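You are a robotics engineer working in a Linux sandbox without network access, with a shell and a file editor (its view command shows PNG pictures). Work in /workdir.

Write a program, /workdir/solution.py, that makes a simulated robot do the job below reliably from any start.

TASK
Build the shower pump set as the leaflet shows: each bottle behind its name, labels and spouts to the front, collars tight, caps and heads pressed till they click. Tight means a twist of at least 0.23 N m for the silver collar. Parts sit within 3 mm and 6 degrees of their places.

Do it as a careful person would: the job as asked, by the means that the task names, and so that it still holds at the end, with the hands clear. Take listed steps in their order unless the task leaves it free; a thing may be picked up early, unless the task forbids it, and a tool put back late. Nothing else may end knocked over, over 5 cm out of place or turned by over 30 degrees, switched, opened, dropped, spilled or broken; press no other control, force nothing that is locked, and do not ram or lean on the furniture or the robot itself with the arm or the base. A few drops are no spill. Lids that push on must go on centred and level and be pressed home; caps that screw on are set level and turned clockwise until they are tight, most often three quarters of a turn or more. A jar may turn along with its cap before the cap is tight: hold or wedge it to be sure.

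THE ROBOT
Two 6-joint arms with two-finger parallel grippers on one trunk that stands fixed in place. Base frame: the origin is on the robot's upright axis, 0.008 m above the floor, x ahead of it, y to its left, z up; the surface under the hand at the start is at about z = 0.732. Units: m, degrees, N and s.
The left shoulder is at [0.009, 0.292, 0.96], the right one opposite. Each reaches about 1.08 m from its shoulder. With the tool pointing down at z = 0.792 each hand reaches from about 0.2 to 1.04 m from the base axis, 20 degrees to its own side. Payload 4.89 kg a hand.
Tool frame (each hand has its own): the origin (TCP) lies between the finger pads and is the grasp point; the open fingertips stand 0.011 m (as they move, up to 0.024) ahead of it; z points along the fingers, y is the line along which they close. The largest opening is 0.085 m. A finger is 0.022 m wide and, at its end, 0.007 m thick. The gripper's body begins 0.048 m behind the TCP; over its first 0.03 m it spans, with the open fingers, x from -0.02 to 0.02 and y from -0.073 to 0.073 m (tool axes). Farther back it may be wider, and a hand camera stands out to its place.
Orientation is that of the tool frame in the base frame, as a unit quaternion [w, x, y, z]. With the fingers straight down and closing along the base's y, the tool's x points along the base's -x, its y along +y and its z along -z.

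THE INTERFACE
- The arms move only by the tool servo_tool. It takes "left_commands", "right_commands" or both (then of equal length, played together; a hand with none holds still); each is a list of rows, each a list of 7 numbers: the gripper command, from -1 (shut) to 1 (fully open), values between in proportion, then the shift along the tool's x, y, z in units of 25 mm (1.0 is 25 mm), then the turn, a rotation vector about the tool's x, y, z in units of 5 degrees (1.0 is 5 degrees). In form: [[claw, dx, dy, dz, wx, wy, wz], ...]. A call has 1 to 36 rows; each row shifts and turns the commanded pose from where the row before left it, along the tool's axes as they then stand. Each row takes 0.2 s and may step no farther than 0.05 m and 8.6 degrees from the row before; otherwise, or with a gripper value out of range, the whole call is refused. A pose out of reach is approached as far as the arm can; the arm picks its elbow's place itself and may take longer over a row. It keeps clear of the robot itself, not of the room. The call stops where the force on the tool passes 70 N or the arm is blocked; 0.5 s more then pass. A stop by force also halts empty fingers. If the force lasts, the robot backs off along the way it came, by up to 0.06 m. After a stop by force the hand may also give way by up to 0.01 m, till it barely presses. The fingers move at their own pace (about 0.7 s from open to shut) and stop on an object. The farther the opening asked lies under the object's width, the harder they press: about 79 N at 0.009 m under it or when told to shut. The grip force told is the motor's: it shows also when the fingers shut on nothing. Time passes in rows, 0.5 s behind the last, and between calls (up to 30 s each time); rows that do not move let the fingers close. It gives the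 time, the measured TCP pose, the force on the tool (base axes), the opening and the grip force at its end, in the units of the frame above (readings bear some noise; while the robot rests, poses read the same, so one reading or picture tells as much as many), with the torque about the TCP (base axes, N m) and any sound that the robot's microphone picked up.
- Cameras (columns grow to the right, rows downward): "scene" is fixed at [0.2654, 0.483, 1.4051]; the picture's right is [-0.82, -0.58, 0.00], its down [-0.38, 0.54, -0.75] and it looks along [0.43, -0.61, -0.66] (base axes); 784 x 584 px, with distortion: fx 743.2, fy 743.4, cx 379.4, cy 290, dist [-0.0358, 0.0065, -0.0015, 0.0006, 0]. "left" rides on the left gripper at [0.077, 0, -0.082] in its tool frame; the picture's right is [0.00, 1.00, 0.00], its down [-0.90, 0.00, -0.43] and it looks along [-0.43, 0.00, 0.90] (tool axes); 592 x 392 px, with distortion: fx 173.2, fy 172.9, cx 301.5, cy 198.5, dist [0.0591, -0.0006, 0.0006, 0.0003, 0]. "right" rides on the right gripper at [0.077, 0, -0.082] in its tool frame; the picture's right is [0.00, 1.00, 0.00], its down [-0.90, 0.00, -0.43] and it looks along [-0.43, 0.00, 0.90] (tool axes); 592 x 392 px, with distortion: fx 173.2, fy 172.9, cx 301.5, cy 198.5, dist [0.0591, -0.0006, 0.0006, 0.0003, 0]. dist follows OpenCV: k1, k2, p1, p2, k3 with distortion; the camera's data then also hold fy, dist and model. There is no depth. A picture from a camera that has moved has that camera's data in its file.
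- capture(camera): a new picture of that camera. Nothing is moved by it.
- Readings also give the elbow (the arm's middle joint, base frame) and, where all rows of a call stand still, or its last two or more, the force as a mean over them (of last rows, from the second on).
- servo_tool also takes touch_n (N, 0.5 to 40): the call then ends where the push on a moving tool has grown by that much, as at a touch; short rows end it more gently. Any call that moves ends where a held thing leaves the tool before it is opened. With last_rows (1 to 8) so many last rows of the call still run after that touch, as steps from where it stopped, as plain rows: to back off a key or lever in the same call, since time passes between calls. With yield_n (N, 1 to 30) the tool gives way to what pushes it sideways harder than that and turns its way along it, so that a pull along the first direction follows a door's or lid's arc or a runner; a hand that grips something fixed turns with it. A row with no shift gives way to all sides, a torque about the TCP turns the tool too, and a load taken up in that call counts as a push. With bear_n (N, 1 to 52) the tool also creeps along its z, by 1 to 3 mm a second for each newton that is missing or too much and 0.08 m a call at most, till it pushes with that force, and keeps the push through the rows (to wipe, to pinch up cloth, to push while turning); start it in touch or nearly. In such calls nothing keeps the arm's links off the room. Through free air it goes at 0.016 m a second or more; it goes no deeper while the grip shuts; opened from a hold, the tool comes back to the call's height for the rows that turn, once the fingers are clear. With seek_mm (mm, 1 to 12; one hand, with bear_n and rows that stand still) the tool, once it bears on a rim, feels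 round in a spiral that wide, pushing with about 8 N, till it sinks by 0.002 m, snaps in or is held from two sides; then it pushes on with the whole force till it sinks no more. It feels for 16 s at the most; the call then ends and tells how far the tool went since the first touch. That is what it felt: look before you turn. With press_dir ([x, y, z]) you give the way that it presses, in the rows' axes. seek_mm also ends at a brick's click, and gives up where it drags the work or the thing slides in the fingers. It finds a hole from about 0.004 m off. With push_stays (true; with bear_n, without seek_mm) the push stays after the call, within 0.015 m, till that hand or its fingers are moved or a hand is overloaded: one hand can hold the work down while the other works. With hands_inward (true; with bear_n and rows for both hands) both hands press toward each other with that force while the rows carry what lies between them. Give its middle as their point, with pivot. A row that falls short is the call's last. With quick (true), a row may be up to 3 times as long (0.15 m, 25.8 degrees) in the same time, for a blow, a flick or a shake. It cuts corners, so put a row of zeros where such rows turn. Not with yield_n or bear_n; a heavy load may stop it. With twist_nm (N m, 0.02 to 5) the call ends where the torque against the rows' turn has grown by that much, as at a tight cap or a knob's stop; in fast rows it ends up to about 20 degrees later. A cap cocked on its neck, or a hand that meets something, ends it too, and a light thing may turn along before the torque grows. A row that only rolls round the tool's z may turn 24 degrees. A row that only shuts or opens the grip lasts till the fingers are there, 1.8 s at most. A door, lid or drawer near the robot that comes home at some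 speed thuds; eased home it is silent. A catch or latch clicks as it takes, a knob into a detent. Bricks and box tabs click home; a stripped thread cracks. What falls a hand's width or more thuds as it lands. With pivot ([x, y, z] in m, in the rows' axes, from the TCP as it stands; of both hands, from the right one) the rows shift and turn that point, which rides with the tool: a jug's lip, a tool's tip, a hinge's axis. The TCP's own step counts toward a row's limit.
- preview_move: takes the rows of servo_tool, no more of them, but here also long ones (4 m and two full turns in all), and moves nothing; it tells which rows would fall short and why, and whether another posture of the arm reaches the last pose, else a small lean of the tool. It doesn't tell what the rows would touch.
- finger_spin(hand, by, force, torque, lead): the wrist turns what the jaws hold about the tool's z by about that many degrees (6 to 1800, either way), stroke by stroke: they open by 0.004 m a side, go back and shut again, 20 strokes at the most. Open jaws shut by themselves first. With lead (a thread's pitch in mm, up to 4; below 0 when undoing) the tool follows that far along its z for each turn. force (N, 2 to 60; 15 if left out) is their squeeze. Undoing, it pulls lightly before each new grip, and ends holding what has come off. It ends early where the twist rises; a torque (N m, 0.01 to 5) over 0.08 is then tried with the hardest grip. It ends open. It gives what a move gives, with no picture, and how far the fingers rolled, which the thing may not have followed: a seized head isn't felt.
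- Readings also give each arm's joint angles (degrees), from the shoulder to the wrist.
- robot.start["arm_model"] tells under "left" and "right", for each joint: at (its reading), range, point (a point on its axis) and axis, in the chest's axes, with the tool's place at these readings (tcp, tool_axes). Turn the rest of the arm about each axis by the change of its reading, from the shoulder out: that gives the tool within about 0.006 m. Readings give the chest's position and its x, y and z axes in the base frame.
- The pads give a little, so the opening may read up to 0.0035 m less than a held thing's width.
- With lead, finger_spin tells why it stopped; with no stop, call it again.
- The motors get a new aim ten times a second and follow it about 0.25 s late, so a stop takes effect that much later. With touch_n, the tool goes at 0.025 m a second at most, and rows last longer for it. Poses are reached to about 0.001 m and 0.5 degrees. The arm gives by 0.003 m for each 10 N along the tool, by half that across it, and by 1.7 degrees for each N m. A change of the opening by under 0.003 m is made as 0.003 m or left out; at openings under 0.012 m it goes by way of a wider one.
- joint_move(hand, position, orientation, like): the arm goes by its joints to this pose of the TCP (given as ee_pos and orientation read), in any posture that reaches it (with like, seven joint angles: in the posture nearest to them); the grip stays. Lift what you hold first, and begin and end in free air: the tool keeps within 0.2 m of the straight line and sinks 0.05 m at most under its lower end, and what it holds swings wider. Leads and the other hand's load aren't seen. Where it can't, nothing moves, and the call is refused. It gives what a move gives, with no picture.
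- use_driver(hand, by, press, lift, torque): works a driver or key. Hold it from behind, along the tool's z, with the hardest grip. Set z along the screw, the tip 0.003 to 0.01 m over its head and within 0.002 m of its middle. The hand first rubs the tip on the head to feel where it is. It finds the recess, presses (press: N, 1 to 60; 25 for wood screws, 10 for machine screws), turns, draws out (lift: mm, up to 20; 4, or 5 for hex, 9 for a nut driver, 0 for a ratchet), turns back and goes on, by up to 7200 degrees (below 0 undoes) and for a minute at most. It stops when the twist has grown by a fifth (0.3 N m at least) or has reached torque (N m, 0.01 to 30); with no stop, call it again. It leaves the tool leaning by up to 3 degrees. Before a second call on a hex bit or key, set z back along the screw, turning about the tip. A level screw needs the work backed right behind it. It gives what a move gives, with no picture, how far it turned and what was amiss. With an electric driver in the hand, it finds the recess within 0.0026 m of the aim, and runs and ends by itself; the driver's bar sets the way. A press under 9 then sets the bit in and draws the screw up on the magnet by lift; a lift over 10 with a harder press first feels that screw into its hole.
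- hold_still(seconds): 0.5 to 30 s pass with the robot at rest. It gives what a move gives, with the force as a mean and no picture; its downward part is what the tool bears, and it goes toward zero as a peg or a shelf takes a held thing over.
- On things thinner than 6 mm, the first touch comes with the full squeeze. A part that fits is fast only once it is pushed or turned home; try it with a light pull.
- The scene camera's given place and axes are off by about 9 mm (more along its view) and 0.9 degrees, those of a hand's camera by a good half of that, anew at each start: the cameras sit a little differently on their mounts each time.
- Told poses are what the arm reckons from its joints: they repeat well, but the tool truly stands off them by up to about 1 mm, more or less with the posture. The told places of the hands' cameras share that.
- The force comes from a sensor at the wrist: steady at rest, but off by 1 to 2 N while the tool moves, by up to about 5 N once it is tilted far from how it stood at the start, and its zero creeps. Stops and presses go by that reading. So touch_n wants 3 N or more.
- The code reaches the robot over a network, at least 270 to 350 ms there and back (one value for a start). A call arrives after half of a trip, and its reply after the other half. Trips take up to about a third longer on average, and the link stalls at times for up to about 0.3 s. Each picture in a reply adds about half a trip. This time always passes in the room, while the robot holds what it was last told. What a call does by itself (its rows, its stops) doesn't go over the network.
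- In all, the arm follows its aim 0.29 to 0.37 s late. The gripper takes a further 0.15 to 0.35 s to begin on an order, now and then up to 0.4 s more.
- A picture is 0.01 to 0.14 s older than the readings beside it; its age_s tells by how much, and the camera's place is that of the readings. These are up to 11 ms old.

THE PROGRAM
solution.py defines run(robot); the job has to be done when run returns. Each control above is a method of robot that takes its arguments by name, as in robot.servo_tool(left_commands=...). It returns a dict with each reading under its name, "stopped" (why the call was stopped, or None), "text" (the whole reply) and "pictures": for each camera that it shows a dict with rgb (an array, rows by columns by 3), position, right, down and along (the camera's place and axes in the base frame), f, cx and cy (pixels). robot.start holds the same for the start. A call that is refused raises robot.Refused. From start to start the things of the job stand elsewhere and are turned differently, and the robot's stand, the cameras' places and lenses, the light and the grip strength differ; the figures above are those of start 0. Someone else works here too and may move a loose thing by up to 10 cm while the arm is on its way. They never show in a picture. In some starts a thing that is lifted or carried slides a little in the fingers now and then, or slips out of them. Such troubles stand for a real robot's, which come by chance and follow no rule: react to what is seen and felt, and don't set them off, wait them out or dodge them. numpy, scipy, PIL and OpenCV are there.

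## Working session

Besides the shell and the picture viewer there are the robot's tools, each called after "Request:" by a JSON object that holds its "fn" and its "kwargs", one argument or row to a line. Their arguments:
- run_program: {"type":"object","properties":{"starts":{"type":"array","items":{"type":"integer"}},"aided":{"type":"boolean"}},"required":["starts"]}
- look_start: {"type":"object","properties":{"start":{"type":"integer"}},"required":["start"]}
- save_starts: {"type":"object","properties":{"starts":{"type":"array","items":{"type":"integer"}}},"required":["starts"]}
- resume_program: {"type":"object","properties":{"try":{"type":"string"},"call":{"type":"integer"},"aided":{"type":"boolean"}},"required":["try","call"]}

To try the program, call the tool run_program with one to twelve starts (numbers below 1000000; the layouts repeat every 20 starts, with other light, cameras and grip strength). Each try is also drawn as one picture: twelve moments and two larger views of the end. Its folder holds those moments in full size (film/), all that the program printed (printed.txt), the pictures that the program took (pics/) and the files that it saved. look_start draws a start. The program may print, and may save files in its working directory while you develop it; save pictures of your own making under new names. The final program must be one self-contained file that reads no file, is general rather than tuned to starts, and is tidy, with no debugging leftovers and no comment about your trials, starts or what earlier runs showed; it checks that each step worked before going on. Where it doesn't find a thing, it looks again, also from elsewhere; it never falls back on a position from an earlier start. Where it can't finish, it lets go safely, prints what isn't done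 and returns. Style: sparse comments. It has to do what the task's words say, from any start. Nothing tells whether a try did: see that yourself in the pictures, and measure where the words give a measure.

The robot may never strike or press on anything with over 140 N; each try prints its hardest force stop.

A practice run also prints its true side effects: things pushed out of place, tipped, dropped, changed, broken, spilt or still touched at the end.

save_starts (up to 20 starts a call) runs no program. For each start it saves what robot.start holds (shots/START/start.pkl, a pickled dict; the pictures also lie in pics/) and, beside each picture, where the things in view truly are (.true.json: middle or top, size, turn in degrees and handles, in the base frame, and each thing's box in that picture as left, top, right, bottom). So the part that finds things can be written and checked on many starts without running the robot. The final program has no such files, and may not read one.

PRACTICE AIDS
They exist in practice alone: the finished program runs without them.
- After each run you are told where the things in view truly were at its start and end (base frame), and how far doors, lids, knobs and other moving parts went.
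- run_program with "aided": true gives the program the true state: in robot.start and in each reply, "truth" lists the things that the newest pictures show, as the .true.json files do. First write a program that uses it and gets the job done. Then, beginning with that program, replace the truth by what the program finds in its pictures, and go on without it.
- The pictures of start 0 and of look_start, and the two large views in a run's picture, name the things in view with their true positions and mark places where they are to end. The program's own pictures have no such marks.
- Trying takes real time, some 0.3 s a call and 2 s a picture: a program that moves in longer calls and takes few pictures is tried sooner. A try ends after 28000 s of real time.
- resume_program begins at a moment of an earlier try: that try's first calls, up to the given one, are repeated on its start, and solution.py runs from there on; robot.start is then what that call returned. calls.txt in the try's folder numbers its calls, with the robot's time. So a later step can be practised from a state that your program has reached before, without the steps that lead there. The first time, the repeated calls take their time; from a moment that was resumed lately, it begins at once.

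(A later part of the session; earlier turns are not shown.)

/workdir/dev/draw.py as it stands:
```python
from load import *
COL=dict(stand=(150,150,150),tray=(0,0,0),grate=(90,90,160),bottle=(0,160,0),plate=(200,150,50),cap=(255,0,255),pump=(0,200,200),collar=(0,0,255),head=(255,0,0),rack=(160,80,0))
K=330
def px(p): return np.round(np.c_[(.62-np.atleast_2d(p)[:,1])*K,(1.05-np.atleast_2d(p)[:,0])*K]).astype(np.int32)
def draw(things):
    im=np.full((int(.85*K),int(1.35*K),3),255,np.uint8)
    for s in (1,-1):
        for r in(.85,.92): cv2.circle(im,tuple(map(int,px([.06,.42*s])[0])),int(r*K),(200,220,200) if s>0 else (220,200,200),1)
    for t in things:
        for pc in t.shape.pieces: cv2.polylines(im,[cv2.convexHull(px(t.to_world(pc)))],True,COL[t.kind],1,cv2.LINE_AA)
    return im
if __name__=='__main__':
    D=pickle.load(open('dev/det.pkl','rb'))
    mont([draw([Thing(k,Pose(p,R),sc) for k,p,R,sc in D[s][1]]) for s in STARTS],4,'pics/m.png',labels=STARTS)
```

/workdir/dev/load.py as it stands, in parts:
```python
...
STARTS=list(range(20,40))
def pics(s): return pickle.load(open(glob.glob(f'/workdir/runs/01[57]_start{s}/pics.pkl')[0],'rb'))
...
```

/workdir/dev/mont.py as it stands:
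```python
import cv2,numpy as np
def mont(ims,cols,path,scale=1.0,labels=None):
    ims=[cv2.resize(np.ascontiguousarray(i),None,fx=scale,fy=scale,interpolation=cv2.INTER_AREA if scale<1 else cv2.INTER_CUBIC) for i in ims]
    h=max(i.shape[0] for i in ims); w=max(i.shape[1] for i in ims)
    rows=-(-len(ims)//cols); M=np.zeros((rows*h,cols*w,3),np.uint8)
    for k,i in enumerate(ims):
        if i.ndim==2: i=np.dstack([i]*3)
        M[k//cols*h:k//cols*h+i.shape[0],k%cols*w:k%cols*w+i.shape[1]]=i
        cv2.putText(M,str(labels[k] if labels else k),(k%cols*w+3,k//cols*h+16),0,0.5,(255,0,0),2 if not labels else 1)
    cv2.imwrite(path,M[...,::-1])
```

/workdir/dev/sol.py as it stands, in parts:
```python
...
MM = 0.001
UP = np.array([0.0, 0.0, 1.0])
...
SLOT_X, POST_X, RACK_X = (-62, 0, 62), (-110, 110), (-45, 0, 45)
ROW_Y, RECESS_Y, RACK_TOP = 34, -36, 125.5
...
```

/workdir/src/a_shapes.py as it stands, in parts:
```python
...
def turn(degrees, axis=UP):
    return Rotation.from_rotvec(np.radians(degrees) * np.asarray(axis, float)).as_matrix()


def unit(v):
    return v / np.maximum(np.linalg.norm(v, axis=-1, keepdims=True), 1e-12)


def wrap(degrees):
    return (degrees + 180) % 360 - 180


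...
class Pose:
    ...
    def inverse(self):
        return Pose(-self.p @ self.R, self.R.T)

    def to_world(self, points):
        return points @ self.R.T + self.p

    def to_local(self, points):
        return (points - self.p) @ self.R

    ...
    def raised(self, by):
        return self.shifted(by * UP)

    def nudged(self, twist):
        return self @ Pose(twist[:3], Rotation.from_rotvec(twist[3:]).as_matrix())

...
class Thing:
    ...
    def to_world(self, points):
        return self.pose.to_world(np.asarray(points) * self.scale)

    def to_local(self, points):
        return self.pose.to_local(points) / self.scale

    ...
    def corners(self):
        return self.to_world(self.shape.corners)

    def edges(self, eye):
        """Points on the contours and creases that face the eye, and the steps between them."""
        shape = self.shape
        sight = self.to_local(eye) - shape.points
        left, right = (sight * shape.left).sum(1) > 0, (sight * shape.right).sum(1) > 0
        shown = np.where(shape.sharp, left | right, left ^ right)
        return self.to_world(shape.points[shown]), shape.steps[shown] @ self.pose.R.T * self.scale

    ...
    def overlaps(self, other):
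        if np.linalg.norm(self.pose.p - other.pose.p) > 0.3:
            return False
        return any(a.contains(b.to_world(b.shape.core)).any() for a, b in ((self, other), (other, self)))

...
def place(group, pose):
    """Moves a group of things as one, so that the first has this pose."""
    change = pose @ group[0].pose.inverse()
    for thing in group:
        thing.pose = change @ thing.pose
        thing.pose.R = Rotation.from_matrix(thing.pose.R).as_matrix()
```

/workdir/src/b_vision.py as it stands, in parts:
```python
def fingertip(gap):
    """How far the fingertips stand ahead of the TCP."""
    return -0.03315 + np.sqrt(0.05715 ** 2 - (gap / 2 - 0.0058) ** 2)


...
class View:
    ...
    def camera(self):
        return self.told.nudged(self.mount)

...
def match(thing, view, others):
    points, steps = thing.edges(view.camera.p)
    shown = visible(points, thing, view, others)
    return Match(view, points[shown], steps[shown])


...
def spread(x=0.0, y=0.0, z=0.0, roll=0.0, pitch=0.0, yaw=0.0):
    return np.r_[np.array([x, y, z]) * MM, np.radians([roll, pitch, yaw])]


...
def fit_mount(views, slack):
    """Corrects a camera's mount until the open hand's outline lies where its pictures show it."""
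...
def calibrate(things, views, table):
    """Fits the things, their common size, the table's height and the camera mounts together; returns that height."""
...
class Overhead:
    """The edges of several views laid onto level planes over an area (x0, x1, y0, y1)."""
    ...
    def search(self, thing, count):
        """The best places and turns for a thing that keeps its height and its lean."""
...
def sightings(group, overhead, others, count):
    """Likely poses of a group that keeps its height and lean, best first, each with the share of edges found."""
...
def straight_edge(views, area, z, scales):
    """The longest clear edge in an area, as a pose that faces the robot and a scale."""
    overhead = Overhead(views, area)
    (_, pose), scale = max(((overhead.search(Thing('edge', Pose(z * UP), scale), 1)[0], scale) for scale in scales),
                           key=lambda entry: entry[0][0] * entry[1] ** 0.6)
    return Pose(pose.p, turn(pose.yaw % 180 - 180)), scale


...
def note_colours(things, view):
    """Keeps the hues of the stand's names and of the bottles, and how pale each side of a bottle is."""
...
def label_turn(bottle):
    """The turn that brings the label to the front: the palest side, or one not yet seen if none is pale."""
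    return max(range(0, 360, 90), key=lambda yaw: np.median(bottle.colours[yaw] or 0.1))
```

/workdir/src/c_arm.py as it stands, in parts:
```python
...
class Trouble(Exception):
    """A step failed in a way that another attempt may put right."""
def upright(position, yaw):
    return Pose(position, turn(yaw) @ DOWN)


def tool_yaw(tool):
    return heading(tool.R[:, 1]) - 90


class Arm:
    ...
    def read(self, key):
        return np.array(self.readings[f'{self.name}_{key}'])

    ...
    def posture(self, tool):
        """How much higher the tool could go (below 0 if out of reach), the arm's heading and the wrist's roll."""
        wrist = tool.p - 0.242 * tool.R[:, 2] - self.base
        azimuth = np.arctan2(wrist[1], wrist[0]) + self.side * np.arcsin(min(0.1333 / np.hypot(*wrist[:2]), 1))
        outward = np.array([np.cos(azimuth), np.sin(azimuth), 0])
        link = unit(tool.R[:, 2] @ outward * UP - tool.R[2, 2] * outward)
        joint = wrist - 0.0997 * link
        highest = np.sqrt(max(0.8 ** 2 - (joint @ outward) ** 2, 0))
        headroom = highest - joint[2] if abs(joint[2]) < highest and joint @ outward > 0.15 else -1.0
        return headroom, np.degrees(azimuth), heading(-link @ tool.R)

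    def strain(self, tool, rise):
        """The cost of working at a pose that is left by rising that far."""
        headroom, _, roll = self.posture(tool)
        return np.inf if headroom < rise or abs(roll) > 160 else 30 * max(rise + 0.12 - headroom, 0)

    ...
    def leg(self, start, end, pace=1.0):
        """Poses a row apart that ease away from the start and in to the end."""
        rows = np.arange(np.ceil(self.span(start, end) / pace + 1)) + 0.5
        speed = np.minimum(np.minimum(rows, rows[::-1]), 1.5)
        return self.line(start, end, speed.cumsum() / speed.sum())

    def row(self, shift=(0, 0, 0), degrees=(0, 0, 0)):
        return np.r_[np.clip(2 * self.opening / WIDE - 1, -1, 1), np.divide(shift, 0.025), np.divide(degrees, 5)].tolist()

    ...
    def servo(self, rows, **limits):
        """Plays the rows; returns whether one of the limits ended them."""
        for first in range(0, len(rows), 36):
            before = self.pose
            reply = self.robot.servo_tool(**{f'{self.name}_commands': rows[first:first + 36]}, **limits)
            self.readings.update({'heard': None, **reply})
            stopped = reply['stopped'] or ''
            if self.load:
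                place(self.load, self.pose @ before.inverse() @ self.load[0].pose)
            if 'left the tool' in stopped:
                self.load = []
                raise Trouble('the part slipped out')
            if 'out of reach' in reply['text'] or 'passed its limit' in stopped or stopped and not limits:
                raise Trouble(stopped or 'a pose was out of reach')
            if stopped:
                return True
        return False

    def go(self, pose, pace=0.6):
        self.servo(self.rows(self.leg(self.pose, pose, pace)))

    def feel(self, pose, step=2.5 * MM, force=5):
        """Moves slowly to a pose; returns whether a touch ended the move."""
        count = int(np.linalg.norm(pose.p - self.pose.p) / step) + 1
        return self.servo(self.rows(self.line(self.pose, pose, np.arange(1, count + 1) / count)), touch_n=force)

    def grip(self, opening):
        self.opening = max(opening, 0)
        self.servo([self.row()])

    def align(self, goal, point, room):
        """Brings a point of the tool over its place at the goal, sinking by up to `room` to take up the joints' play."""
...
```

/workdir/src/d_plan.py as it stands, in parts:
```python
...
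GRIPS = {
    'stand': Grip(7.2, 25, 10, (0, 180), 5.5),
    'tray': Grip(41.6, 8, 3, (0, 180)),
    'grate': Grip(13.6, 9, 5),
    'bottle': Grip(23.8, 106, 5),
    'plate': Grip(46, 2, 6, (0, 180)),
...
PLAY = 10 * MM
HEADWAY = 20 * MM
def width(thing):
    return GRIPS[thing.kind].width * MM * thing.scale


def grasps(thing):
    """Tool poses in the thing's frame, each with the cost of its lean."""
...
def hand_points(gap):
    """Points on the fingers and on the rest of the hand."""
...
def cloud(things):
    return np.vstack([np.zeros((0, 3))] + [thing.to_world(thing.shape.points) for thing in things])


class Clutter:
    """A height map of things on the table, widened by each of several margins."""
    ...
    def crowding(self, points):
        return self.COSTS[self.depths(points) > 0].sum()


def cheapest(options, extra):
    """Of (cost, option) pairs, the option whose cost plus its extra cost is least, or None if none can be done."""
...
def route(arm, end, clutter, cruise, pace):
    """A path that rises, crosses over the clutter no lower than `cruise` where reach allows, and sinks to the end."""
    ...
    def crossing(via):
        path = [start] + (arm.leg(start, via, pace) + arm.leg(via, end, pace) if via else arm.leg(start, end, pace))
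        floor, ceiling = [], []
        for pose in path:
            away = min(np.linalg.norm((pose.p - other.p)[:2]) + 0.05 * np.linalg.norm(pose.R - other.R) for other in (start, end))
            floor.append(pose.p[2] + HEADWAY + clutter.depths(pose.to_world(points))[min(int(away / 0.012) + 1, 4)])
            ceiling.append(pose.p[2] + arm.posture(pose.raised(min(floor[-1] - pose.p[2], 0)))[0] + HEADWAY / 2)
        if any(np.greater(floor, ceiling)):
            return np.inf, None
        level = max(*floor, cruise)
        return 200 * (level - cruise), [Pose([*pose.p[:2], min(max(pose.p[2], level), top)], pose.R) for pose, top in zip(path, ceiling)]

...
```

```bash
cd /workdir && python - <<'E'
s=open('src/c_arm.py').read()
s=s.replace("""        headroom = highest - joint[2] if abs(joint[2]) < highest and joint @ outward > 0.15 else -1.0""","""        headroom = highest - joint[2] if max(-joint[2], 0) < highest and joint @ outward > 0.15 else -1.0""")
open('src/c_arm.py','w').write(s)
s=open('src/d_plan.py').read()
s=s.replace("""arm.posture(pose.raised(min(floor[-1] - pose.p[2], 0)))[0] + HEADWAY / 2)""","""arm.posture(pose)[0] + HEADWAY / 2)""")
s+='''

def free_spots(thing, others, edge, arms):
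    """Poses on the table for a thing, each with a cost for being far from the arms and close to other things."""
    near = [other.to_world(other.shape.points[::2]) for other in others]
    points, firsts = np.vstack(near), np.cumsum([0] + [len(n) for n in near[:-1]])
    wanted = np.array([dict(head=0.085, cap=0.06, collar=0.06).get(other.kind, 0.05) for other in others])
    outline = thing.shape.corners * thing.scale
    is_stand = thing.kind == 'stand'
    tall = thing.shape.pieces[1] * thing.scale if is_stand else outline
    work = np.array([(x, ROW_Y, 0) for x in SLOT_X]) * MM * thing.scale * is_stand

    def gaps(pose, box):
        local = pose.to_local(points)[:, :2]
        return np.minimum.reduceat(np.linalg.norm(local - np.clip(local, box.min(0)[:2], box.max(0)[:2]), axis=1), firsts)

    def awkwardness(pose):
        far = sum(np.maximum(np.linalg.norm((pose.to_world(work) - arm.base)[:, :2], axis=1) - 0.82, 0).sum() for arm in arms)
        return 150 * far + 20 * (np.maximum(1 - gaps(pose, tall) / wanted, 0) ** 2).sum()

    spots = [(awkwardness(thing.pose), thing.pose)] if is_stand else []
    for x, y, yaw in itertools.product(np.arange(0.44, 0.78, 0.015), np.arange(-0.24, 0.25, 0.015), range(-90, 91, 15)):
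        pose = Pose([x, y, edge.p[2]], turn(thing.pose.yaw + yaw))
        if edge.to_local(pose.to_world(outline))[:, 1].min() > 0.02 and (room := gaps(pose, outline)).min() > 0.015:
            effort = 2 + 10 * np.linalg.norm(pose.p - thing.pose.p) + abs(yaw) / 15
            spots.append((effort + awkwardness(pose) + 200 * np.maximum(0.04 - room, 0).sum(), pose))
    return sorted(spots, key=lambda spot: spot[0])[:40]
'''
open('src/d_plan.py','w').write(s)
E
cat > src/e_job.py <<'E'


# The job

# Where parts go, in the leaflet's order and in mm from the stand: their heights when set on and when home,
# how far above the first they meet their seat, and the turns that they may have.
Seat = collections.namedtuple('Seat', 'xs y rest home entry yaws', defaults=(range(0, 360, 30),))
SEATS = {
    'tray': Seat((0,), RECESS_Y, 14, 14, 4, (0, 180)),
    'grate': Seat((0,), RECESS_Y, 18, 18, 12.5, (0, 180)),
    'bottle': Seat(SLOT_X, ROW_Y, 14, 14, 22),
    'plate': Seat((0,), ROW_Y, 114, 114, 24, (0, 180)),
    'cap': Seat(POST_X, ROW_Y, 125.5, 124, 9),
    'pump': Seat(SLOT_X, ROW_Y, 137.5, 137.5, 28),
    'collar': Seat(SLOT_X, ROW_Y, 137, 127.8, 29),
    'head': Seat(SLOT_X, ROW_Y, 173, 166.5, 3, (0,)),
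}
LOOKOUTS = ((0.52, -0.03, 0), (0.52, 0.14, 80), (0.76, 0.14, 80), (0.78, -0.02, 0), (0.76, -0.2, -80), (0.52, -0.2, -80))
TABLE_AREA = (0.25, 1.1, -0.7, 0.55)
SEEN = 0.33
TIGHT_NM = 0.36


def level(pose, z):
    return Pose([*pose.p[:2], z], turn(pose.yaw))


class Job:
    def __init__(self, robot):
        self.robot, self.readings = robot, dict(robot.start, sounds=[])
        self.arms = [Arm(robot, name, self.readings) for name in SIDES]
        self.steps = [(kind, slot) for kind, seat in SEATS.items() for slot in range(len(seat.xs))]
        self.things, self.built, self.homes = [], [], {}
        self.table = self.scale = self.edge = self.stand = None

    # Finding things

    def tour(self, back=0.0):
        """Pictures of the whole table from both hands."""
        views = []
        for x, y, yaw in LOOKOUTS:
            rows = [arm.rows(arm.leg(arm.pose, upright([x - back, y + 0.22 * arm.side, 1.02], yaw))) for arm in self.arms]
            count = max(map(len, rows))
            for first in range(0, count, 36):
                self.readings.update(self.robot.servo_tool(**{
                    f'{arm.name}_commands': (own + [arm.row()] * count)[:count][first:first + 36] for arm, own in zip(self.arms, rows)}))
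            views += [arm.look() for arm in self.arms]
        return views

    def survey(self, back):
        views = self.tour(back)
        by_hand = [[view for view in views if view.mount is arm.mount] for arm in self.arms]
        for own in by_hand:
            fit_mount(own, spread(3, 3, 3, 0.4, 0.4, 0.4))
        overhead = Overhead(views, TABLE_AREA)
        self.table = max(np.arange(0.72, 0.78, 0.004), key=lambda z: (abs(overhead.edges(z)) ** 4).sum()) - 0.009
        self.scale = max(np.arange(0.88, 1.13, 0.02), key=lambda scale: sum(
            overhead.search(Thing(kind, Pose(self.table * UP), scale), 1)[0][0] for kind in ('plate', 'tray')))
        self.things = [Thing('leaflet', *straight_edge(views, (0.78, 1.12, -0.65, 0.55), self.table, np.arange(1, 1.21, 0.05)))]
        for wanted in (dict(stand=1, plate=1, grate=1, tray=1), dict(rack=1, bottle=3, head=3, collar=3, cap=2)):
            for kind, count in wanted.items():
                self.discover(kind, count, overhead)
            self.table, self.stand = calibrate(self.things[1:], views, self.table), self.things[1]
            self.scale, self.built = self.stand.scale, [self.stand]
            overhead.levels.clear()
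        for own in by_hand:
            fit_mount(own, spread(1, 1, 1))
        rack, = self.loose('rack')
        for x in RACK_X:
            pump = Thing('pump', Pose(rack.to_world(np.array([x, 0, RACK_TOP]) * MM), rack.pose.R), self.scale)
            pump.pose = fit([pump], views, self.things, spread(2, 2))[1]
            self.things.append(pump)
        self.edge = straight_edge(views, (0.2, 0.55, -0.55, 0.55), self.table, [1.6])[0]
        for view in views:
            note_colours(self.things, view)

    def discover(self, kind, count, overhead):
        for shown, pose in sightings([Thing(kind, Pose(self.table * UP), self.scale)], overhead, self.things, 2 * count + 4):
            thing = Thing(kind, pose, self.scale)
            if shown > SEEN and not any(thing.overlaps(other) for other in self.things):
                self.things.append(thing)
                if len(self.loose(kind)) == count:
                    return
        raise Trouble(f'a {kind} was not found')

    def loose(self, kind):
        return [thing for thing in self.things if thing.kind == kind and thing not in self.built]

    def group(self, thing):
        return list(self.built) if thing is self.stand else [thing]

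    def besides(self, group):
        return [thing for thing in self.things if thing not in group]

    def track(self, thing, views, reach=0.16):
        """Brings a thing's pose up to date, searching round it if need be; returns whether it was seen."""
        group = self.group(thing)
        shown, pose = fit(group, views, self.things, spread(2, 2, yaw=2 * bool(SYMMETRY[thing.kind])), Pose(thing.pose.p))
        if shown < 0.6:
            low, high = thing.corners.min(0) - reach, thing.corners.max(0) + reach
            overhead = Overhead(views, (low[0], high[0], low[1], high[1]))
            for elsewhere, new in sightings(group, overhead, self.besides(group), 4)[:1]:
                if elsewhere > max(shown + 0.15, SEEN + 0.07):
                    shown, pose = elsewhere, new
                    for yaw in range(0, 360, 90) if thing.kind == 'bottle' else ():
                        thing.colours[yaw].clear()
        if shown > SEEN:
            place(group, pose)
        return shown > SEEN

    def look(self, arm):
        """A picture from the hand; things that are plainly no longer in their places are sought in it."""
        view = arm.look()
        for thing in self.besides(self.built + arm.load):
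            if thing.kind != 'leaflet' and thing.pose.p[2] < self.table + 0.005 and np.linalg.norm(thing.pose.p - view.camera.p) < 0.38:
                found = match(thing, view, self.things)
                if len(found.points) > 0.7 * len(thing.edges(view.camera.p)[0]) and found.hits < 0.12 * found.weight.sum():
                    self.track(thing, [view])
        note_colours(self.things, view)
        return view

    def find(self, arm, thing):
        """Looks for a thing from where the hand is, then from round about; returns the last picture."""
        views = [self.look(arm)]
        if self.track(thing, views):
            return views[0]
        for yaw in (0, 80, -80):
            lookouts = [(back, upright([*(thing.pose.p + back * unit(arm.base - thing.pose.p))[:2], self.table + 0.28], yaw))
                        for back in np.arange(0, 0.4, 0.04)]
            self.travel(arm, cheapest(lookouts, lambda tool: arm.strain(tool, 0.01)))
            views.append(self.look(arm))
            if self.track(thing, views[1:], 0.1 * len(views)):
                return views[-1]
        raise Trouble(f'the {thing.kind} was not found')

    # Handling things

    def park(self, arm):
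        rest = upright([0.38, 0.62 * arm.side, 1.08], 0)
        if np.linalg.norm(arm.pose.p - rest.p) > 0.05:
            arm.servo(arm.rows(route(arm, rest, Clutter(self.besides(arm.load), self.table), rest.p[2], 1)))

    def travel(self, arm, end):
        for other in self.arms:
            if other is not arm:
                self.park(other)
        heavy = self.stand in arm.load
        short = np.linalg.norm((end.p - arm.pose.p)[:2]) < 0.02
        cruise = end.p[2] if heavy or short else self.table + 0.17
        arm.servo(arm.rows(route(arm, end, Clutter(self.besides(arm.load), self.table), cruise, 0.5 if heavy else 1)))

    def plan(self, things, goals):
        """The best arm, thing, grasp and goal, given the (cost, pose) goals that each thing may have."""
        everything, options = Clutter(self.things, self.table), []
        fingers, body = hand_points(width(things[0]) + PLAY)
        around = {thing: Clutter(self.besides(self.group(thing)), self.table) for thing in things}
        outline = things[0].pose.to_local(cloud(self.group(things[0])))

        @functools.cache
        def access(thing, pose, grasp):
            tool = pose @ grasp
            cost = (everything if pose is thing.pose else around[thing]).crowding(tool.to_world(body) - 2 * MM * UP)
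            if self.on_stand(thing, pose):
                facing = tool.R[:, 1] @ self.stand.pose.R[:, 0]
                cost += 2 * (1 - abs(facing)) + 0.5 * (1 + facing)
            else:
                cost += around[thing].crowding(tool.to_world(fingers))
            return cost, tool, around[thing].rise(np.r_[tool.to_world(np.r_[fingers, body]), pose.to_world(outline)])

        def effort(arm, thing, grasp, pose):
            if arm.strain(pose @ grasp, 0) == np.inf:
                return np.inf
            cost, tool, rise = access(thing, pose, grasp)
            return cost + arm.strain(tool, rise)

        for thing, arm in itertools.product(things, self.arms):
            ends = [(cost + np.linalg.norm(goal.p - thing.pose.p), goal) for cost, goal in goals(thing)]
            for lean, grasp in grasps(thing):
                first = lean + effort(arm, thing, grasp, thing.pose)
                options += [(first + cost, (arm, thing, grasp, goal)) for cost, goal in ends if first < np.inf]
        return cheapest(options, lambda option: effort(*option))

    def on_stand(self, thing, pose):
        return thing is not self.stand and (abs(self.stand.to_local(pose.p)[:2]) < (0.125, 0.066)).all()

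    def hover(self, arm, thing, pose, grasp):
        """The tool's pose where it and the thing are just clear above a place."""
        group, tool = self.group(thing), pose @ grasp
        points = np.r_[tool.to_world(np.vstack(hand_points(width(thing) + PLAY))), pose.to_world(thing.pose.to_local(cloud(group)))]
        return tool.raised(min(Clutter(self.besides(group), self.table).rise(points), arm.posture(tool)[0]))

    def pick(self, arm, thing, grasp):
        """Grips a thing; returns False if it is no longer where the grasp was planned."""
        planned, tool = thing.pose, thing.pose @ grasp
        arm.opening = width(thing) + PLAY
        clear = Clutter(self.things, self.table).rise(tool.to_world(np.vstack(hand_points(arm.opening))))
        self.travel(arm, tool.raised(min(max(clear, self.table + 0.17 - tool.p[2]), arm.posture(tool)[0])))
        self.find(arm, thing)
        tool = thing.pose @ grasp
        if np.linalg.norm((tool.p - arm.pose.p)[:2]) > 0.01 or abs(wrap(thing.pose.yaw - planned.yaw)) > 6:
            return False
        arm.go(tool.raised(min(clear, arm.pose.p[2] - tool.p[2])))
        if arm.feel(tool, 5 * MM) and arm.pose.p[2] > tool.p[2] + 2 * MM:
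            arm.go(arm.pose.raised(HEADWAY))
            raise Trouble(f'the hand met something on its way to the {thing.kind}')
        view = arm.look()
        if not self.track(thing, [view]) or np.linalg.norm((thing.pose @ grasp).p - tool.p) > 0.004:
            return False
        arm.grip(width(thing) - GRIPS[thing.kind].squeeze * MM)
        if arm.read('finger_force') < 4:
            arm.grip(arm.opening - 3 * MM)
        if arm.read('finger_force') < 4 or not -5 * MM < arm.read('finger_gap') - width(thing) < 2 * MM:
            arm.grip(width(thing) + PLAY)
            raise Trouble(f'the {thing.kind} was not gripped')
        arm.load = self.group(thing)
        if not self.on_stand(thing, thing.pose):
            self.homes[thing] = thing.pose
        twist = wrap(tool_yaw(arm.pose) - tool_yaw(thing.pose @ grasp)) * (len(GRIPS[thing.kind].yaws) == 2)
        across = arm.pose.R[:, 1]
        place(arm.load, Pose(thing.pose.p + across * (across @ (arm.pose.p - (thing.pose @ grasp).p)), turn(twist) @ thing.pose.R))
        return True

    def release(self, arm):
        thing = arm.load[0]
        arm.load = []
        arm.grip(width(thing) + 0.8 * PLAY)
        self.withdraw(arm)

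    def withdraw(self, arm):
        clear = Clutter(self.things, self.table).rise(arm.pose.to_world(np.vstack(hand_points(arm.opening))))
        arm.go(arm.pose.raised(max(min(clear, arm.posture(arm.pose)[0]), 0)), 0.5)

    def held_at(self, arm, view):
        """The tool's pose in the frame of what it holds, as the picture shows it."""
        pads = Pose(arm.pose.to_world((fingertip(arm.read('finger_gap')) - 8 * MM) * UP), turn(tool_yaw(arm.pose)))
        spin = 1.0 * bool(SYMMETRY[arm.load[0].kind])
        firm = fit(arm.load, [view], self.things, spread(0.7, 0.3, 0.3, 0.3, 0.7, spin), pads)
        slid = fit(arm.load, [view], self.things, spread(4, 0.3, 4, 0.3, 6, 4 * spin), pads)
        place(arm.load, slid[1] if slid[0] > firm[0] + 0.12 else firm[1])
        return arm.load[0].pose.inverse() @ arm.pose

    def set_down(self, arm, goal):
        thing = arm.load[0]
        self.travel(arm, self.hover(arm, thing, goal, thing.pose.inverse() @ arm.pose))
        tool = goal @ self.held_at(arm, self.look(arm))
        if thing.kind != 'pump' and any(Thing(thing.kind, goal, self.scale).overlaps(other) for other in self.besides(arm.load)):
            raise Trouble(f'the place for the {thing.kind} is taken')
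        arm.go(tool.raised(arm.pose.p[2] - tool.p[2] - 5 * MM))
        if arm.feel(tool.raised(8 * MM), 5 * MM):
            raise Trouble(f'the {thing.kind} met something on its way down')
        arm.feel(tool.raised(-4 * MM), 2 * MM)
        place(arm.load, level(thing.pose, goal.p[2]))
        self.release(arm)

    def relocate(self, thing):
        """Brings a thing to a roomy spot that both arms reach."""
        for _ in range(4):
            spots = free_spots(thing, self.besides(self.group(thing)), self.edge, self.arms)
            if not spots or spots[0][1] is thing.pose:
                return
            choice = self.plan([thing], lambda _: [spot for spot in spots if spot[1] is not thing.pose])
            if not choice:
                raise Trouble(f'the {thing.kind} cannot be reached')
            arm, _, grasp, goal = choice
            if self.pick(arm, thing, grasp):
                self.set_down(arm, goal)
                self.find(arm, thing)
                return

    # Fitting parts

    def seat(self, kind, slot, yaw=0):
        seat = SEATS[kind]
        return Pose(np.array([seat.xs[slot], seat.y, seat.rest]) * MM * self.scale, turn(yaw))

    def sight(self, view, kind, seat):
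        """Where a part has to go, going by the stand and by the part that it sits on."""
        place(self.built, level(self.stand.pose, self.table))
        shown, pose = fit(self.built, [view], self.things, spread(2, 2, 1, 0.2, 0.2, 1), self.stand.pose @ seat)
        if shown < SEEN - 0.08:
            raise Trouble('the stand is not where it was')
        place(self.built, pose)
        goal = pose @ seat
        kinds = dict(grate=['tray'], pump=['bottle'], collar=['pump'], head=['pump', 'collar']).get(kind, [])
        below = [part for part in self.built if part.kind in kinds and np.linalg.norm((part.pose.p - goal.p)[:2]) < 0.01]
        if below:
            place(below, fit(below, [view], self.things, spread(1, 1, 0, 0.3, 0.3, 0.5), goal)[1])
            goal.p = below[0].pose.to_world(below[0].pose.to_local(goal.p) * UP)
        return goal

    def insert(self, arm, part, seat):
        entry = SEATS[part.kind].entry * MM * self.scale
        for _ in range(3):
            self.travel(arm, self.hover(arm, part, self.stand.pose @ seat, part.pose.inverse() @ arm.pose))
            view = self.find(arm, self.stand)
            grasp = self.held_at(arm, view)
            if np.linalg.norm(((self.stand.pose @ seat @ grasp).p - arm.pose.p)[:2]) < 0.012:
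                break
        tool = self.sight(view, part.kind, seat) @ grasp
        ready = entry + 14 * MM
        arm.go(tool.raised(max(arm.pose.p[2] - tool.p[2] - 8 * MM, ready)))
        if arm.pose.p[2] > tool.p[2] + ready + 4 * MM and arm.feel(tool.raised(ready), 5 * MM):
            raise Trouble(f'the {part.kind} met something above its seat')
        for attempt in range(3):
            view = self.look(arm)
            grasp = self.held_at(arm, view)
            tool = self.sight(view, part.kind, seat) @ grasp
            arm.align(tool, grasp.inverse().p, arm.pose.p[2] - tool.p[2] - entry - 3 * MM)
            arm.feel(arm.pose.raised(tool.p[2] - arm.pose.p[2] - 4 * MM))
            if 2 * MM < arm.pose.p[2] - tool.p[2] < entry - 3 * MM:
                arm.feel(arm.pose.raised(tool.p[2] - arm.pose.p[2] - 6 * MM), force=12)
            if arm.pose.p[2] - tool.p[2] < 2 * MM:
                return
            arm.go(tool.raised(ready))
        raise Trouble(f'the {part.kind} does not go into its seat')

    def tighten(self, arm, collar):
        slack, start = arm.read('ft_torque')[2], arm.pose.p[2]
        travel = (SEATS['collar'].rest - SEATS['collar'].home) * MM * self.scale
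        arm.load, tight = [], False
        for _ in range(8):
            arm.grip(width(collar) - 10 * MM)
            stroke = [arm.row(degrees=10 * UP)] * max(int(arm.posture(arm.pose)[2] + 150) // 10, 1)
            if arm.servo(stroke, bear_n=10, twist_nm=0.2) or arm.read('ft_torque')[2] - slack > 0.15:
                while not tight and arm.posture(arm.pose)[2] > -168:
                    arm.servo([arm.row(degrees=1.2 * UP)] * 2, bear_n=10)
                    tight = arm.read('ft_torque')[2] - slack > TIGHT_NM
            sunk = start - arm.pose.p[2]
            arm.servo([arm.row(-3 * MM * UP)])
            arm.grip(width(collar) + 0.7 * PLAY)
            if tight:
                break
            back = 160 - arm.posture(arm.pose)[2]
            arm.servo([arm.row(degrees=-back / 16 * UP)] * 16)
        collar.pose = collar.pose.raised(-sunk)
        self.withdraw(arm)
        if not tight or sunk < travel - 3 * MM:
            raise Trouble('the collar did not screw down')

    def press(self, arm, part):
        top = [*part.pose.p[:2], part.corners[:, 2].max() + fingertip(0)]
        options = [(5 * (other is not arm) + abs(yaw) / 90, (other, upright(top, tool_yaw(arm.pose) + yaw)))
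                   for other in self.arms for yaw in (0, 90, -90)]
        arm, tool = cheapest(options, lambda option: option[0].strain(option[1], 0.03))
        arm.grip(0)
        self.travel(arm, tool.raised(HEADWAY))
        arm.align(tool, fingertip(0) * UP, 10 * MM)
        arm.feel(arm.pose.raised(tool.p[2] - arm.pose.p[2] - 8 * MM))
        for force in (25, 40, 52, 52):
            if 'snap' not in str(self.readings['sounds']):
                arm.servo([arm.row()] * 8, bear_n=force)
        arm.go(arm.pose.raised(0.035))
        if 'snap' not in str(self.readings['sounds']):
            raise Trouble(f'the {part.kind} did not click')

    def inspect(self, arm, part, seat):
        view = self.look(arm)
        goal = self.sight(view, part.kind, seat)
        part.pose = level(part.pose, goal.p[2])
        shown, part.pose = fit([part], [view], self.things, spread(1.5, 1.5, 0.5, 0.3, 0.3, 2 * bool(SYMMETRY[part.kind])))
        off = goal.inverse() @ part.pose
        if shown < SEEN - 0.1 or np.linalg.norm(off.p) > 3 * MM or SYMMETRY[part.kind] and abs(off.yaw) > 4.5:
            raise Trouble(f'the {part.kind} does not sit right')

    def parts_for(self, kind, slot):
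        if kind != 'bottle':
            return self.loose(kind)
        bottles = sorted((thing for thing in self.things if thing.kind == kind), key=lambda bottle: -np.median(bottle.colours['body']))
        names = [self.stand.colours[name] for name in range(3)]
        warmth = [np.median(name) for name in names] if all(names) else [1, 0, -1]
        return [bottles[sum(other > warmth[slot] for other in warmth)]]

    def install(self, kind, slot):
        def goals(part):
            yaws = [label_turn(part)] if kind == 'bottle' else SEATS[kind].yaws
            return [(0, self.stand.pose @ self.seat(kind, slot, yaw)) for yaw in yaws]

        if (kind, slot) == ('bottle', 0):
            self.relocate(self.stand)
        parts = self.parts_for(kind, slot)
        choice = self.plan(parts, goals)
        for thing in (self.stand, parts[0]):
            if not choice and thing.kind != 'pump':
                self.relocate(thing)
                choice = self.plan(parts, goals)
        if not choice:
            raise Trouble(f'no arm can bring the {kind} to its place')
        arm, part, grasp, goal = choice
        seat = self.stand.pose.inverse() @ goal
        if not self.pick(arm, part, grasp):
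            raise Trouble(f'the {kind} has moved')
        self.readings['sounds'].clear()
        self.insert(arm, part, seat)
        home = seat.raised((SEATS[kind].home - SEATS[kind].rest) * MM * self.scale)
        if kind == 'collar':
            self.tighten(arm, part)
            seat = home
        else:
            self.release(arm)
        self.inspect(arm, part, seat)
        if kind == 'bottle' and abs(wrap(label_turn(part) - seat.yaw)) > 45:
            raise Trouble('the label is not at the front')
        if kind in ('cap', 'head'):
            self.press(arm, part)
            part.pose = part.pose.raised(home.p[2] - seat.p[2])
        self.built.append(part)

    def empty_hands(self):
        for arm in self.arms:
            if arm.load:
                self.set_down(arm, self.homes[arm.load[0]])

    def persist(self, action, attempts):
        for attempt in range(attempts):
            try:
                self.empty_hands()
                return action(attempt)
            except Trouble as trouble:
                print(f'Trying again: {trouble}.')
                last = trouble
        raise last

    def work(self):
        if not self.built:
            self.persist(lambda attempt: self.survey(0.04 * attempt), 3)
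        while self.steps:
            self.persist(lambda _: self.install(*self.steps[0]), 5)
            self.steps.pop(0)


def run(robot):
    job = Job(robot)
    try:
        job.work()
    except (Trouble, robot.Refused) as trouble:
        print(f'Stopped: {trouble}. Not fitted:', ', '.join(f'{kind} {slot + 1}' for kind, slot in job.steps))
        job.empty_hands()
    for arm in job.arms:
        job.park(arm)
E
python - <<'E'
s=open('/workdir/src/c_arm.py').read()
s=s.replace("""            self.readings.update({'heard': None, **reply})
""","""            self.readings.update(reply)
            self.readings['sounds'].append(reply.get('heard'))
""")
open('/workdir/src/c_arm.py','w').write(s)
E
grep -h "heard" runs/01[0-4]_start0/printed.txt | cut -c1-330 | head -4; head -5 runs/014_start0/calls.txt; ls runs/015_start21/pics | head -5; cat runs/015_start21/pics/$(ls runs/015_start21/pics | grep -v true | grep json | tail -1)
```

```text
  press t 480.0 p [0.5635, -0.1215, 0.9428] F [-5.5, -1.6, 49.7] T [-0.01, 0.16, 0.02] gap 0.0 68.6 | heard: snap
  press t 546.3 p [0.5578, -0.1831, 0.9426] F [-5.4, -0.7, 50.1] T [-0.05, 0.19, 0.03] gap 0.0 68.3 | heard: snap
1 2.5 s servo_tool
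2 6.1 s servo_tool
3 7.2 s servo_tool
4 8.4 s servo_tool
5 9.6 s servo_tool
000_left.json
000_left.png
000_right.json
000_right.png
000_scene.json
{"position": [0.7171, 0.3231, 1.1136], "right": [0.0003, 1.0, 0.0002], "down": [0.9005, -0.0004, 0.4349], "along": [0.4349, -0.0001, -0.9005], "f": 173.2, "cx": 301.5, "cy": 198.5, "fy": 172.9, "dist": [0.0591, -0.0006, 0.0006, 0.0003, 0], "model": "radial", "age_s": 0.021}
```

```bash
cd /workdir && cat > dev/dry.py <<'E'
from load import *
from draw import draw
import traceback
D=pickle.load(open('dev/det.pkl','rb'))
START=pickle.load(open('shots/0/start.pkl','rb')); START.pop('pictures')
try: EDGES=pickle.load(open('dev/edges.pkl','rb'))
except Exception:
    EDGES={}
    for s in STARTS:
        V,M=views(pics(s)[:12],D[s][0]); z=D[s][2]
        a=straight_edge(V,(0.78,1.12,-0.65,0.55),z,np.arange(1,1.21,.05)); b=straight_edge(V,(0.2,0.55,-0.55,0.55),z,[1.6])
        EDGES[s]=[(c[0].p,c[0].R,c[1]) for c in(a,b)]
    pickle.dump(EDGES,open('dev/edges.pkl','wb'))
class Fake:
    class Refused(Exception): pass
    def __init__(s): s.start=dict(START); s.r=dict(START); s.t=0; s.calls=0; s.turned=0; s.roll={}; s.notes=[]
    def servo_tool(s,left_commands=None,right_commands=None,**kw):
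        s.calls+=1; s.r.update(stopped=None,text='',heard='snap' if kw.get('bear_n',0)>30 else None)
        for arm,rows in zip(s.job.arms,(left_commands,right_commands)):
            if not rows: continue
            assert len(rows)<=36; P=arm.pose; h=arm.name
            for r in rows:
                r=np.array(r); a=np.linalg.norm(r[4:])*5
                assert np.linalg.norm(r[1:4])<=2 and (a<=8.6 or a<=24 and not r[1:6].any()),r
                P=P.nudged(np.r_[r[1:4]*.025,np.radians(r[4:]*5)]); hr,_,roll=arm.posture(P)
                if hr<-.035 or abs(roll)>173: s.notes.append(f'!{h} hr {hr:.3f} roll {roll:.0f}')
                if 'twist_nm' in kw:
                    s.turned+=a; P=P.raised(-a/360*.003)
                    if s.turned>1175: s.r['stopped']='torque'; s.turned=0; break
            if 'bear_n' in kw and 'twist_nm' in kw: P=P.raised(-.003)
            s.r[h+'_ft_torque']=[0,0,.4*(kw.get('bear_n')==10 and 'twist_nm' not in kw)]
            s.r[h+'_ee_pos']=P.p; s.r[h+'_orientation']=np.roll(Rotation.from_matrix(P.R).as_quat(),1)
            g=(r[0]+1)/2*.085; w=s.width; s.r[h+'_finger_gap']=max(g,w) if w else g; s.r[h+'_finger_force']=20*(g<w)
        s.t+=len(rows or left_commands)*.2+.9; return dict(s.r)
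class J(Job):
    def look(s,arm): return None
    def track(s,*a): return True
    def inspect(s,arm,part,seat): part.pose=s.stand.pose@seat
    def pick(s,arm,thing,grasp):
        s.robot.width=width(thing); tool=thing.pose@grasp; f,b=hand_points(width(thing)+PLAY)
        c=Clutter(s.things,s.table).crowding(tool.to_world(b)-.002*UP)+Clutter(s.besides(s.group(thing)),s.table).crowding(tool.to_world(f))
        s.robot.notes.append(f'{thing.kind[:3]}{arm.name[0].upper()}{round(180-grasp.tilt) or ""}'+(f'({c:.0f})' if c>3 else '')); return super().pick(arm,thing,grasp)
sol.fit=lambda g,*a:(1,g[0].pose); sol.Arm.look=lambda s:None
def one(s):
    t0=time.time(); R=Fake(); R.width=0; j=R.job=J(R); j.table=D[s][2]; (lp,lR,ls),(ep,eR,_)=EDGES[s]
    j.things=[Thing('leaflet',Pose(lp,lR),ls)]+[Thing(k,Pose(p,Q),c) for k,p,Q,c in D[s][1]]; j.edge=Pose(ep,eR)
    if s==28: j.things[-1].pose.p[:2]=.67,.33
    j.stand=j.things[1]; j.built=[j.stand]; j.scale=j.stand.scale; rack,=j.loose('rack')
    j.things+=[Thing('pump',Pose(rack.to_world(np.array([x,0,RACK_TOP])*MM),rack.pose.R),j.scale) for x in RACK_X]
    for k,b in enumerate(j.loose('bottle')): b.colours['body']=[k]
    a=draw(j.things)
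    try: j.work()
    except Exception: traceback.print_exc()
    print(s,' '.join(R.notes),f'| sim {R.t:.0f}s calls {R.calls} cpu {time.time()-t0:.0f}',flush=True)
    return np.minimum(a//4+191,draw(j.things+[Thing('edge',j.edge,3)]))
if __name__=='__main__':
    import multiprocessing as mp; cv2.setNumThreads(1); S=[int(a) for a in sys.argv[1:]] or STARTS
    mont(mp.Pool(2).map(one,S,1),4,'pics/m.png',.8,labels=S)
E
sed -i 's/^COL=dict(/COL=dict(leaflet=(255,150,150),edge=(0,0,0),/' dev/draw.py
OMP_NUM_THREADS=1 timeout 550 python dev/dry.py 20 21 2>&1 | cut -c1-600 | tail -30
```

```text
21 traL graR staL10 botL botL botL10 plaL10 capL capR pumR10 pumR10 pumR10 colL colL colL heaR heaR heaR | sim 742s calls 280 cpu 23
20 traL graL staL botL botL botL plaL capL capR pumR pumR pumR colL colL colL heaR heaR heaR | sim 735s calls 280 cpu 24
```

```bash
cd /workdir && OMP_NUM_THREADS=1 timeout 570 python dev/dry.py 2>&1 | cut -c1-400 | tail -50
```

```text
20 traL graL staL botL botL botL plaL capL capR pumR pumR pumR colL colL colL heaR heaR heaR | sim 735s calls 280 cpu 24
21 traL graR staL10 botL botL botL10 plaL10 capL capR pumR10 pumR10 pumR10 colL colL colL heaR heaR heaR | sim 742s calls 280 cpu 24
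22 traL graR staL botL botL botL plaL capR capL pumR20 pumR20 pumR20 colL colL colL heaR heaR heaR | sim 800s calls 277 cpu 30
23 traL graL staL botL botL botL plaL capR capL pumR10 pumR20 pumR20 colL colL colL heaL heaL heaL | sim 853s calls 294 cpu 32
25 traL graL10 staL botL botL botL plaL capR capL pumR pumR pumR10 colL colL colL heaL heaR heaR10 | sim 762s calls 283 cpu 24
24 traL graL staL botL botL botL plaL capL capR pumR pumR pumR colL colL colL heaR heaR heaR | sim 757s calls 280 cpu 27
27 traR graR staR botL botL10 botL10 plaL capL capR pumR pumR pumR colL colL colL heaR heaR heaR | sim 756s calls 283 cpu 24
26 traR graR staR botL10 botL10 botL plaL capR capL pumR pumR pumR colL colL colL heaR heaR10 heaR10 | sim 794s calls 286 cpu 28
28 traL graL staL botR botL botL plaL capL capR10 pumR pumR pumR colL colL colL heaL heaR heaR | sim 747s calls 281 cpu 24
29 traL graL botL10 botL botL plaL capL capR pumR pumR pumR colR colL colL heaR heaR heaR | sim 734s calls 270 cpu 24
30 traR graR staR botL botL botL plaL capL capR pumR pumR pumR colL colL colL heaR heaR10 heaR10 | sim 748s calls 281 cpu 24
31 traL graL botL botL botL plaL capL capL pumR10 pumR pumR colL colL colL heaL heaL heaL10 | sim 702s calls 267 cpu 25
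32 traR graR staR botR botL botL plaL capR capL pumR pumR pumR colL colL colL heaR heaR heaR | sim 795s calls 288 cpu 24
33 traR graR staL10 botL20 botL botL plaL capL capR pumR10 pumR pumR10 colL colL colL heaR heaR heaR | sim 751s calls 280 cpu 24
34 traR10 graR10 staR10 botL botL botL20 plaL capR capL pumR pumR pumR colR colL colL heaR heaR heaR | sim 843s calls 292 cpu 24
35 traR graR staR botL10 botL botL plaL capR capL pumR pumR pumR colL colL colL heaL heaR heaR10 | sim 815s calls 290 cpu 28
36 traR graR staR botL10 botL botL plaL capL capR pumR pumR pumR colL colL colL heaL heaL heaR | sim 755s calls 283 cpu 25
37 traL graL staL botL botL botL10 plaL capL capL pumR10 pumR pumR colL colL colL heaR heaR heaR | sim 739s calls 280 cpu 26
38 traL graR staL botL botR botL10 plaL capL capR10 pumR pumR pumR colL colR colR heaL heaR heaR | sim 781s calls 286 cpu 26
39 traL graL botL botL botL plaL capR capL pumR pumR pumR colL colL colL heaR heaL heaL | sim 768s calls 279 cpu 25
```

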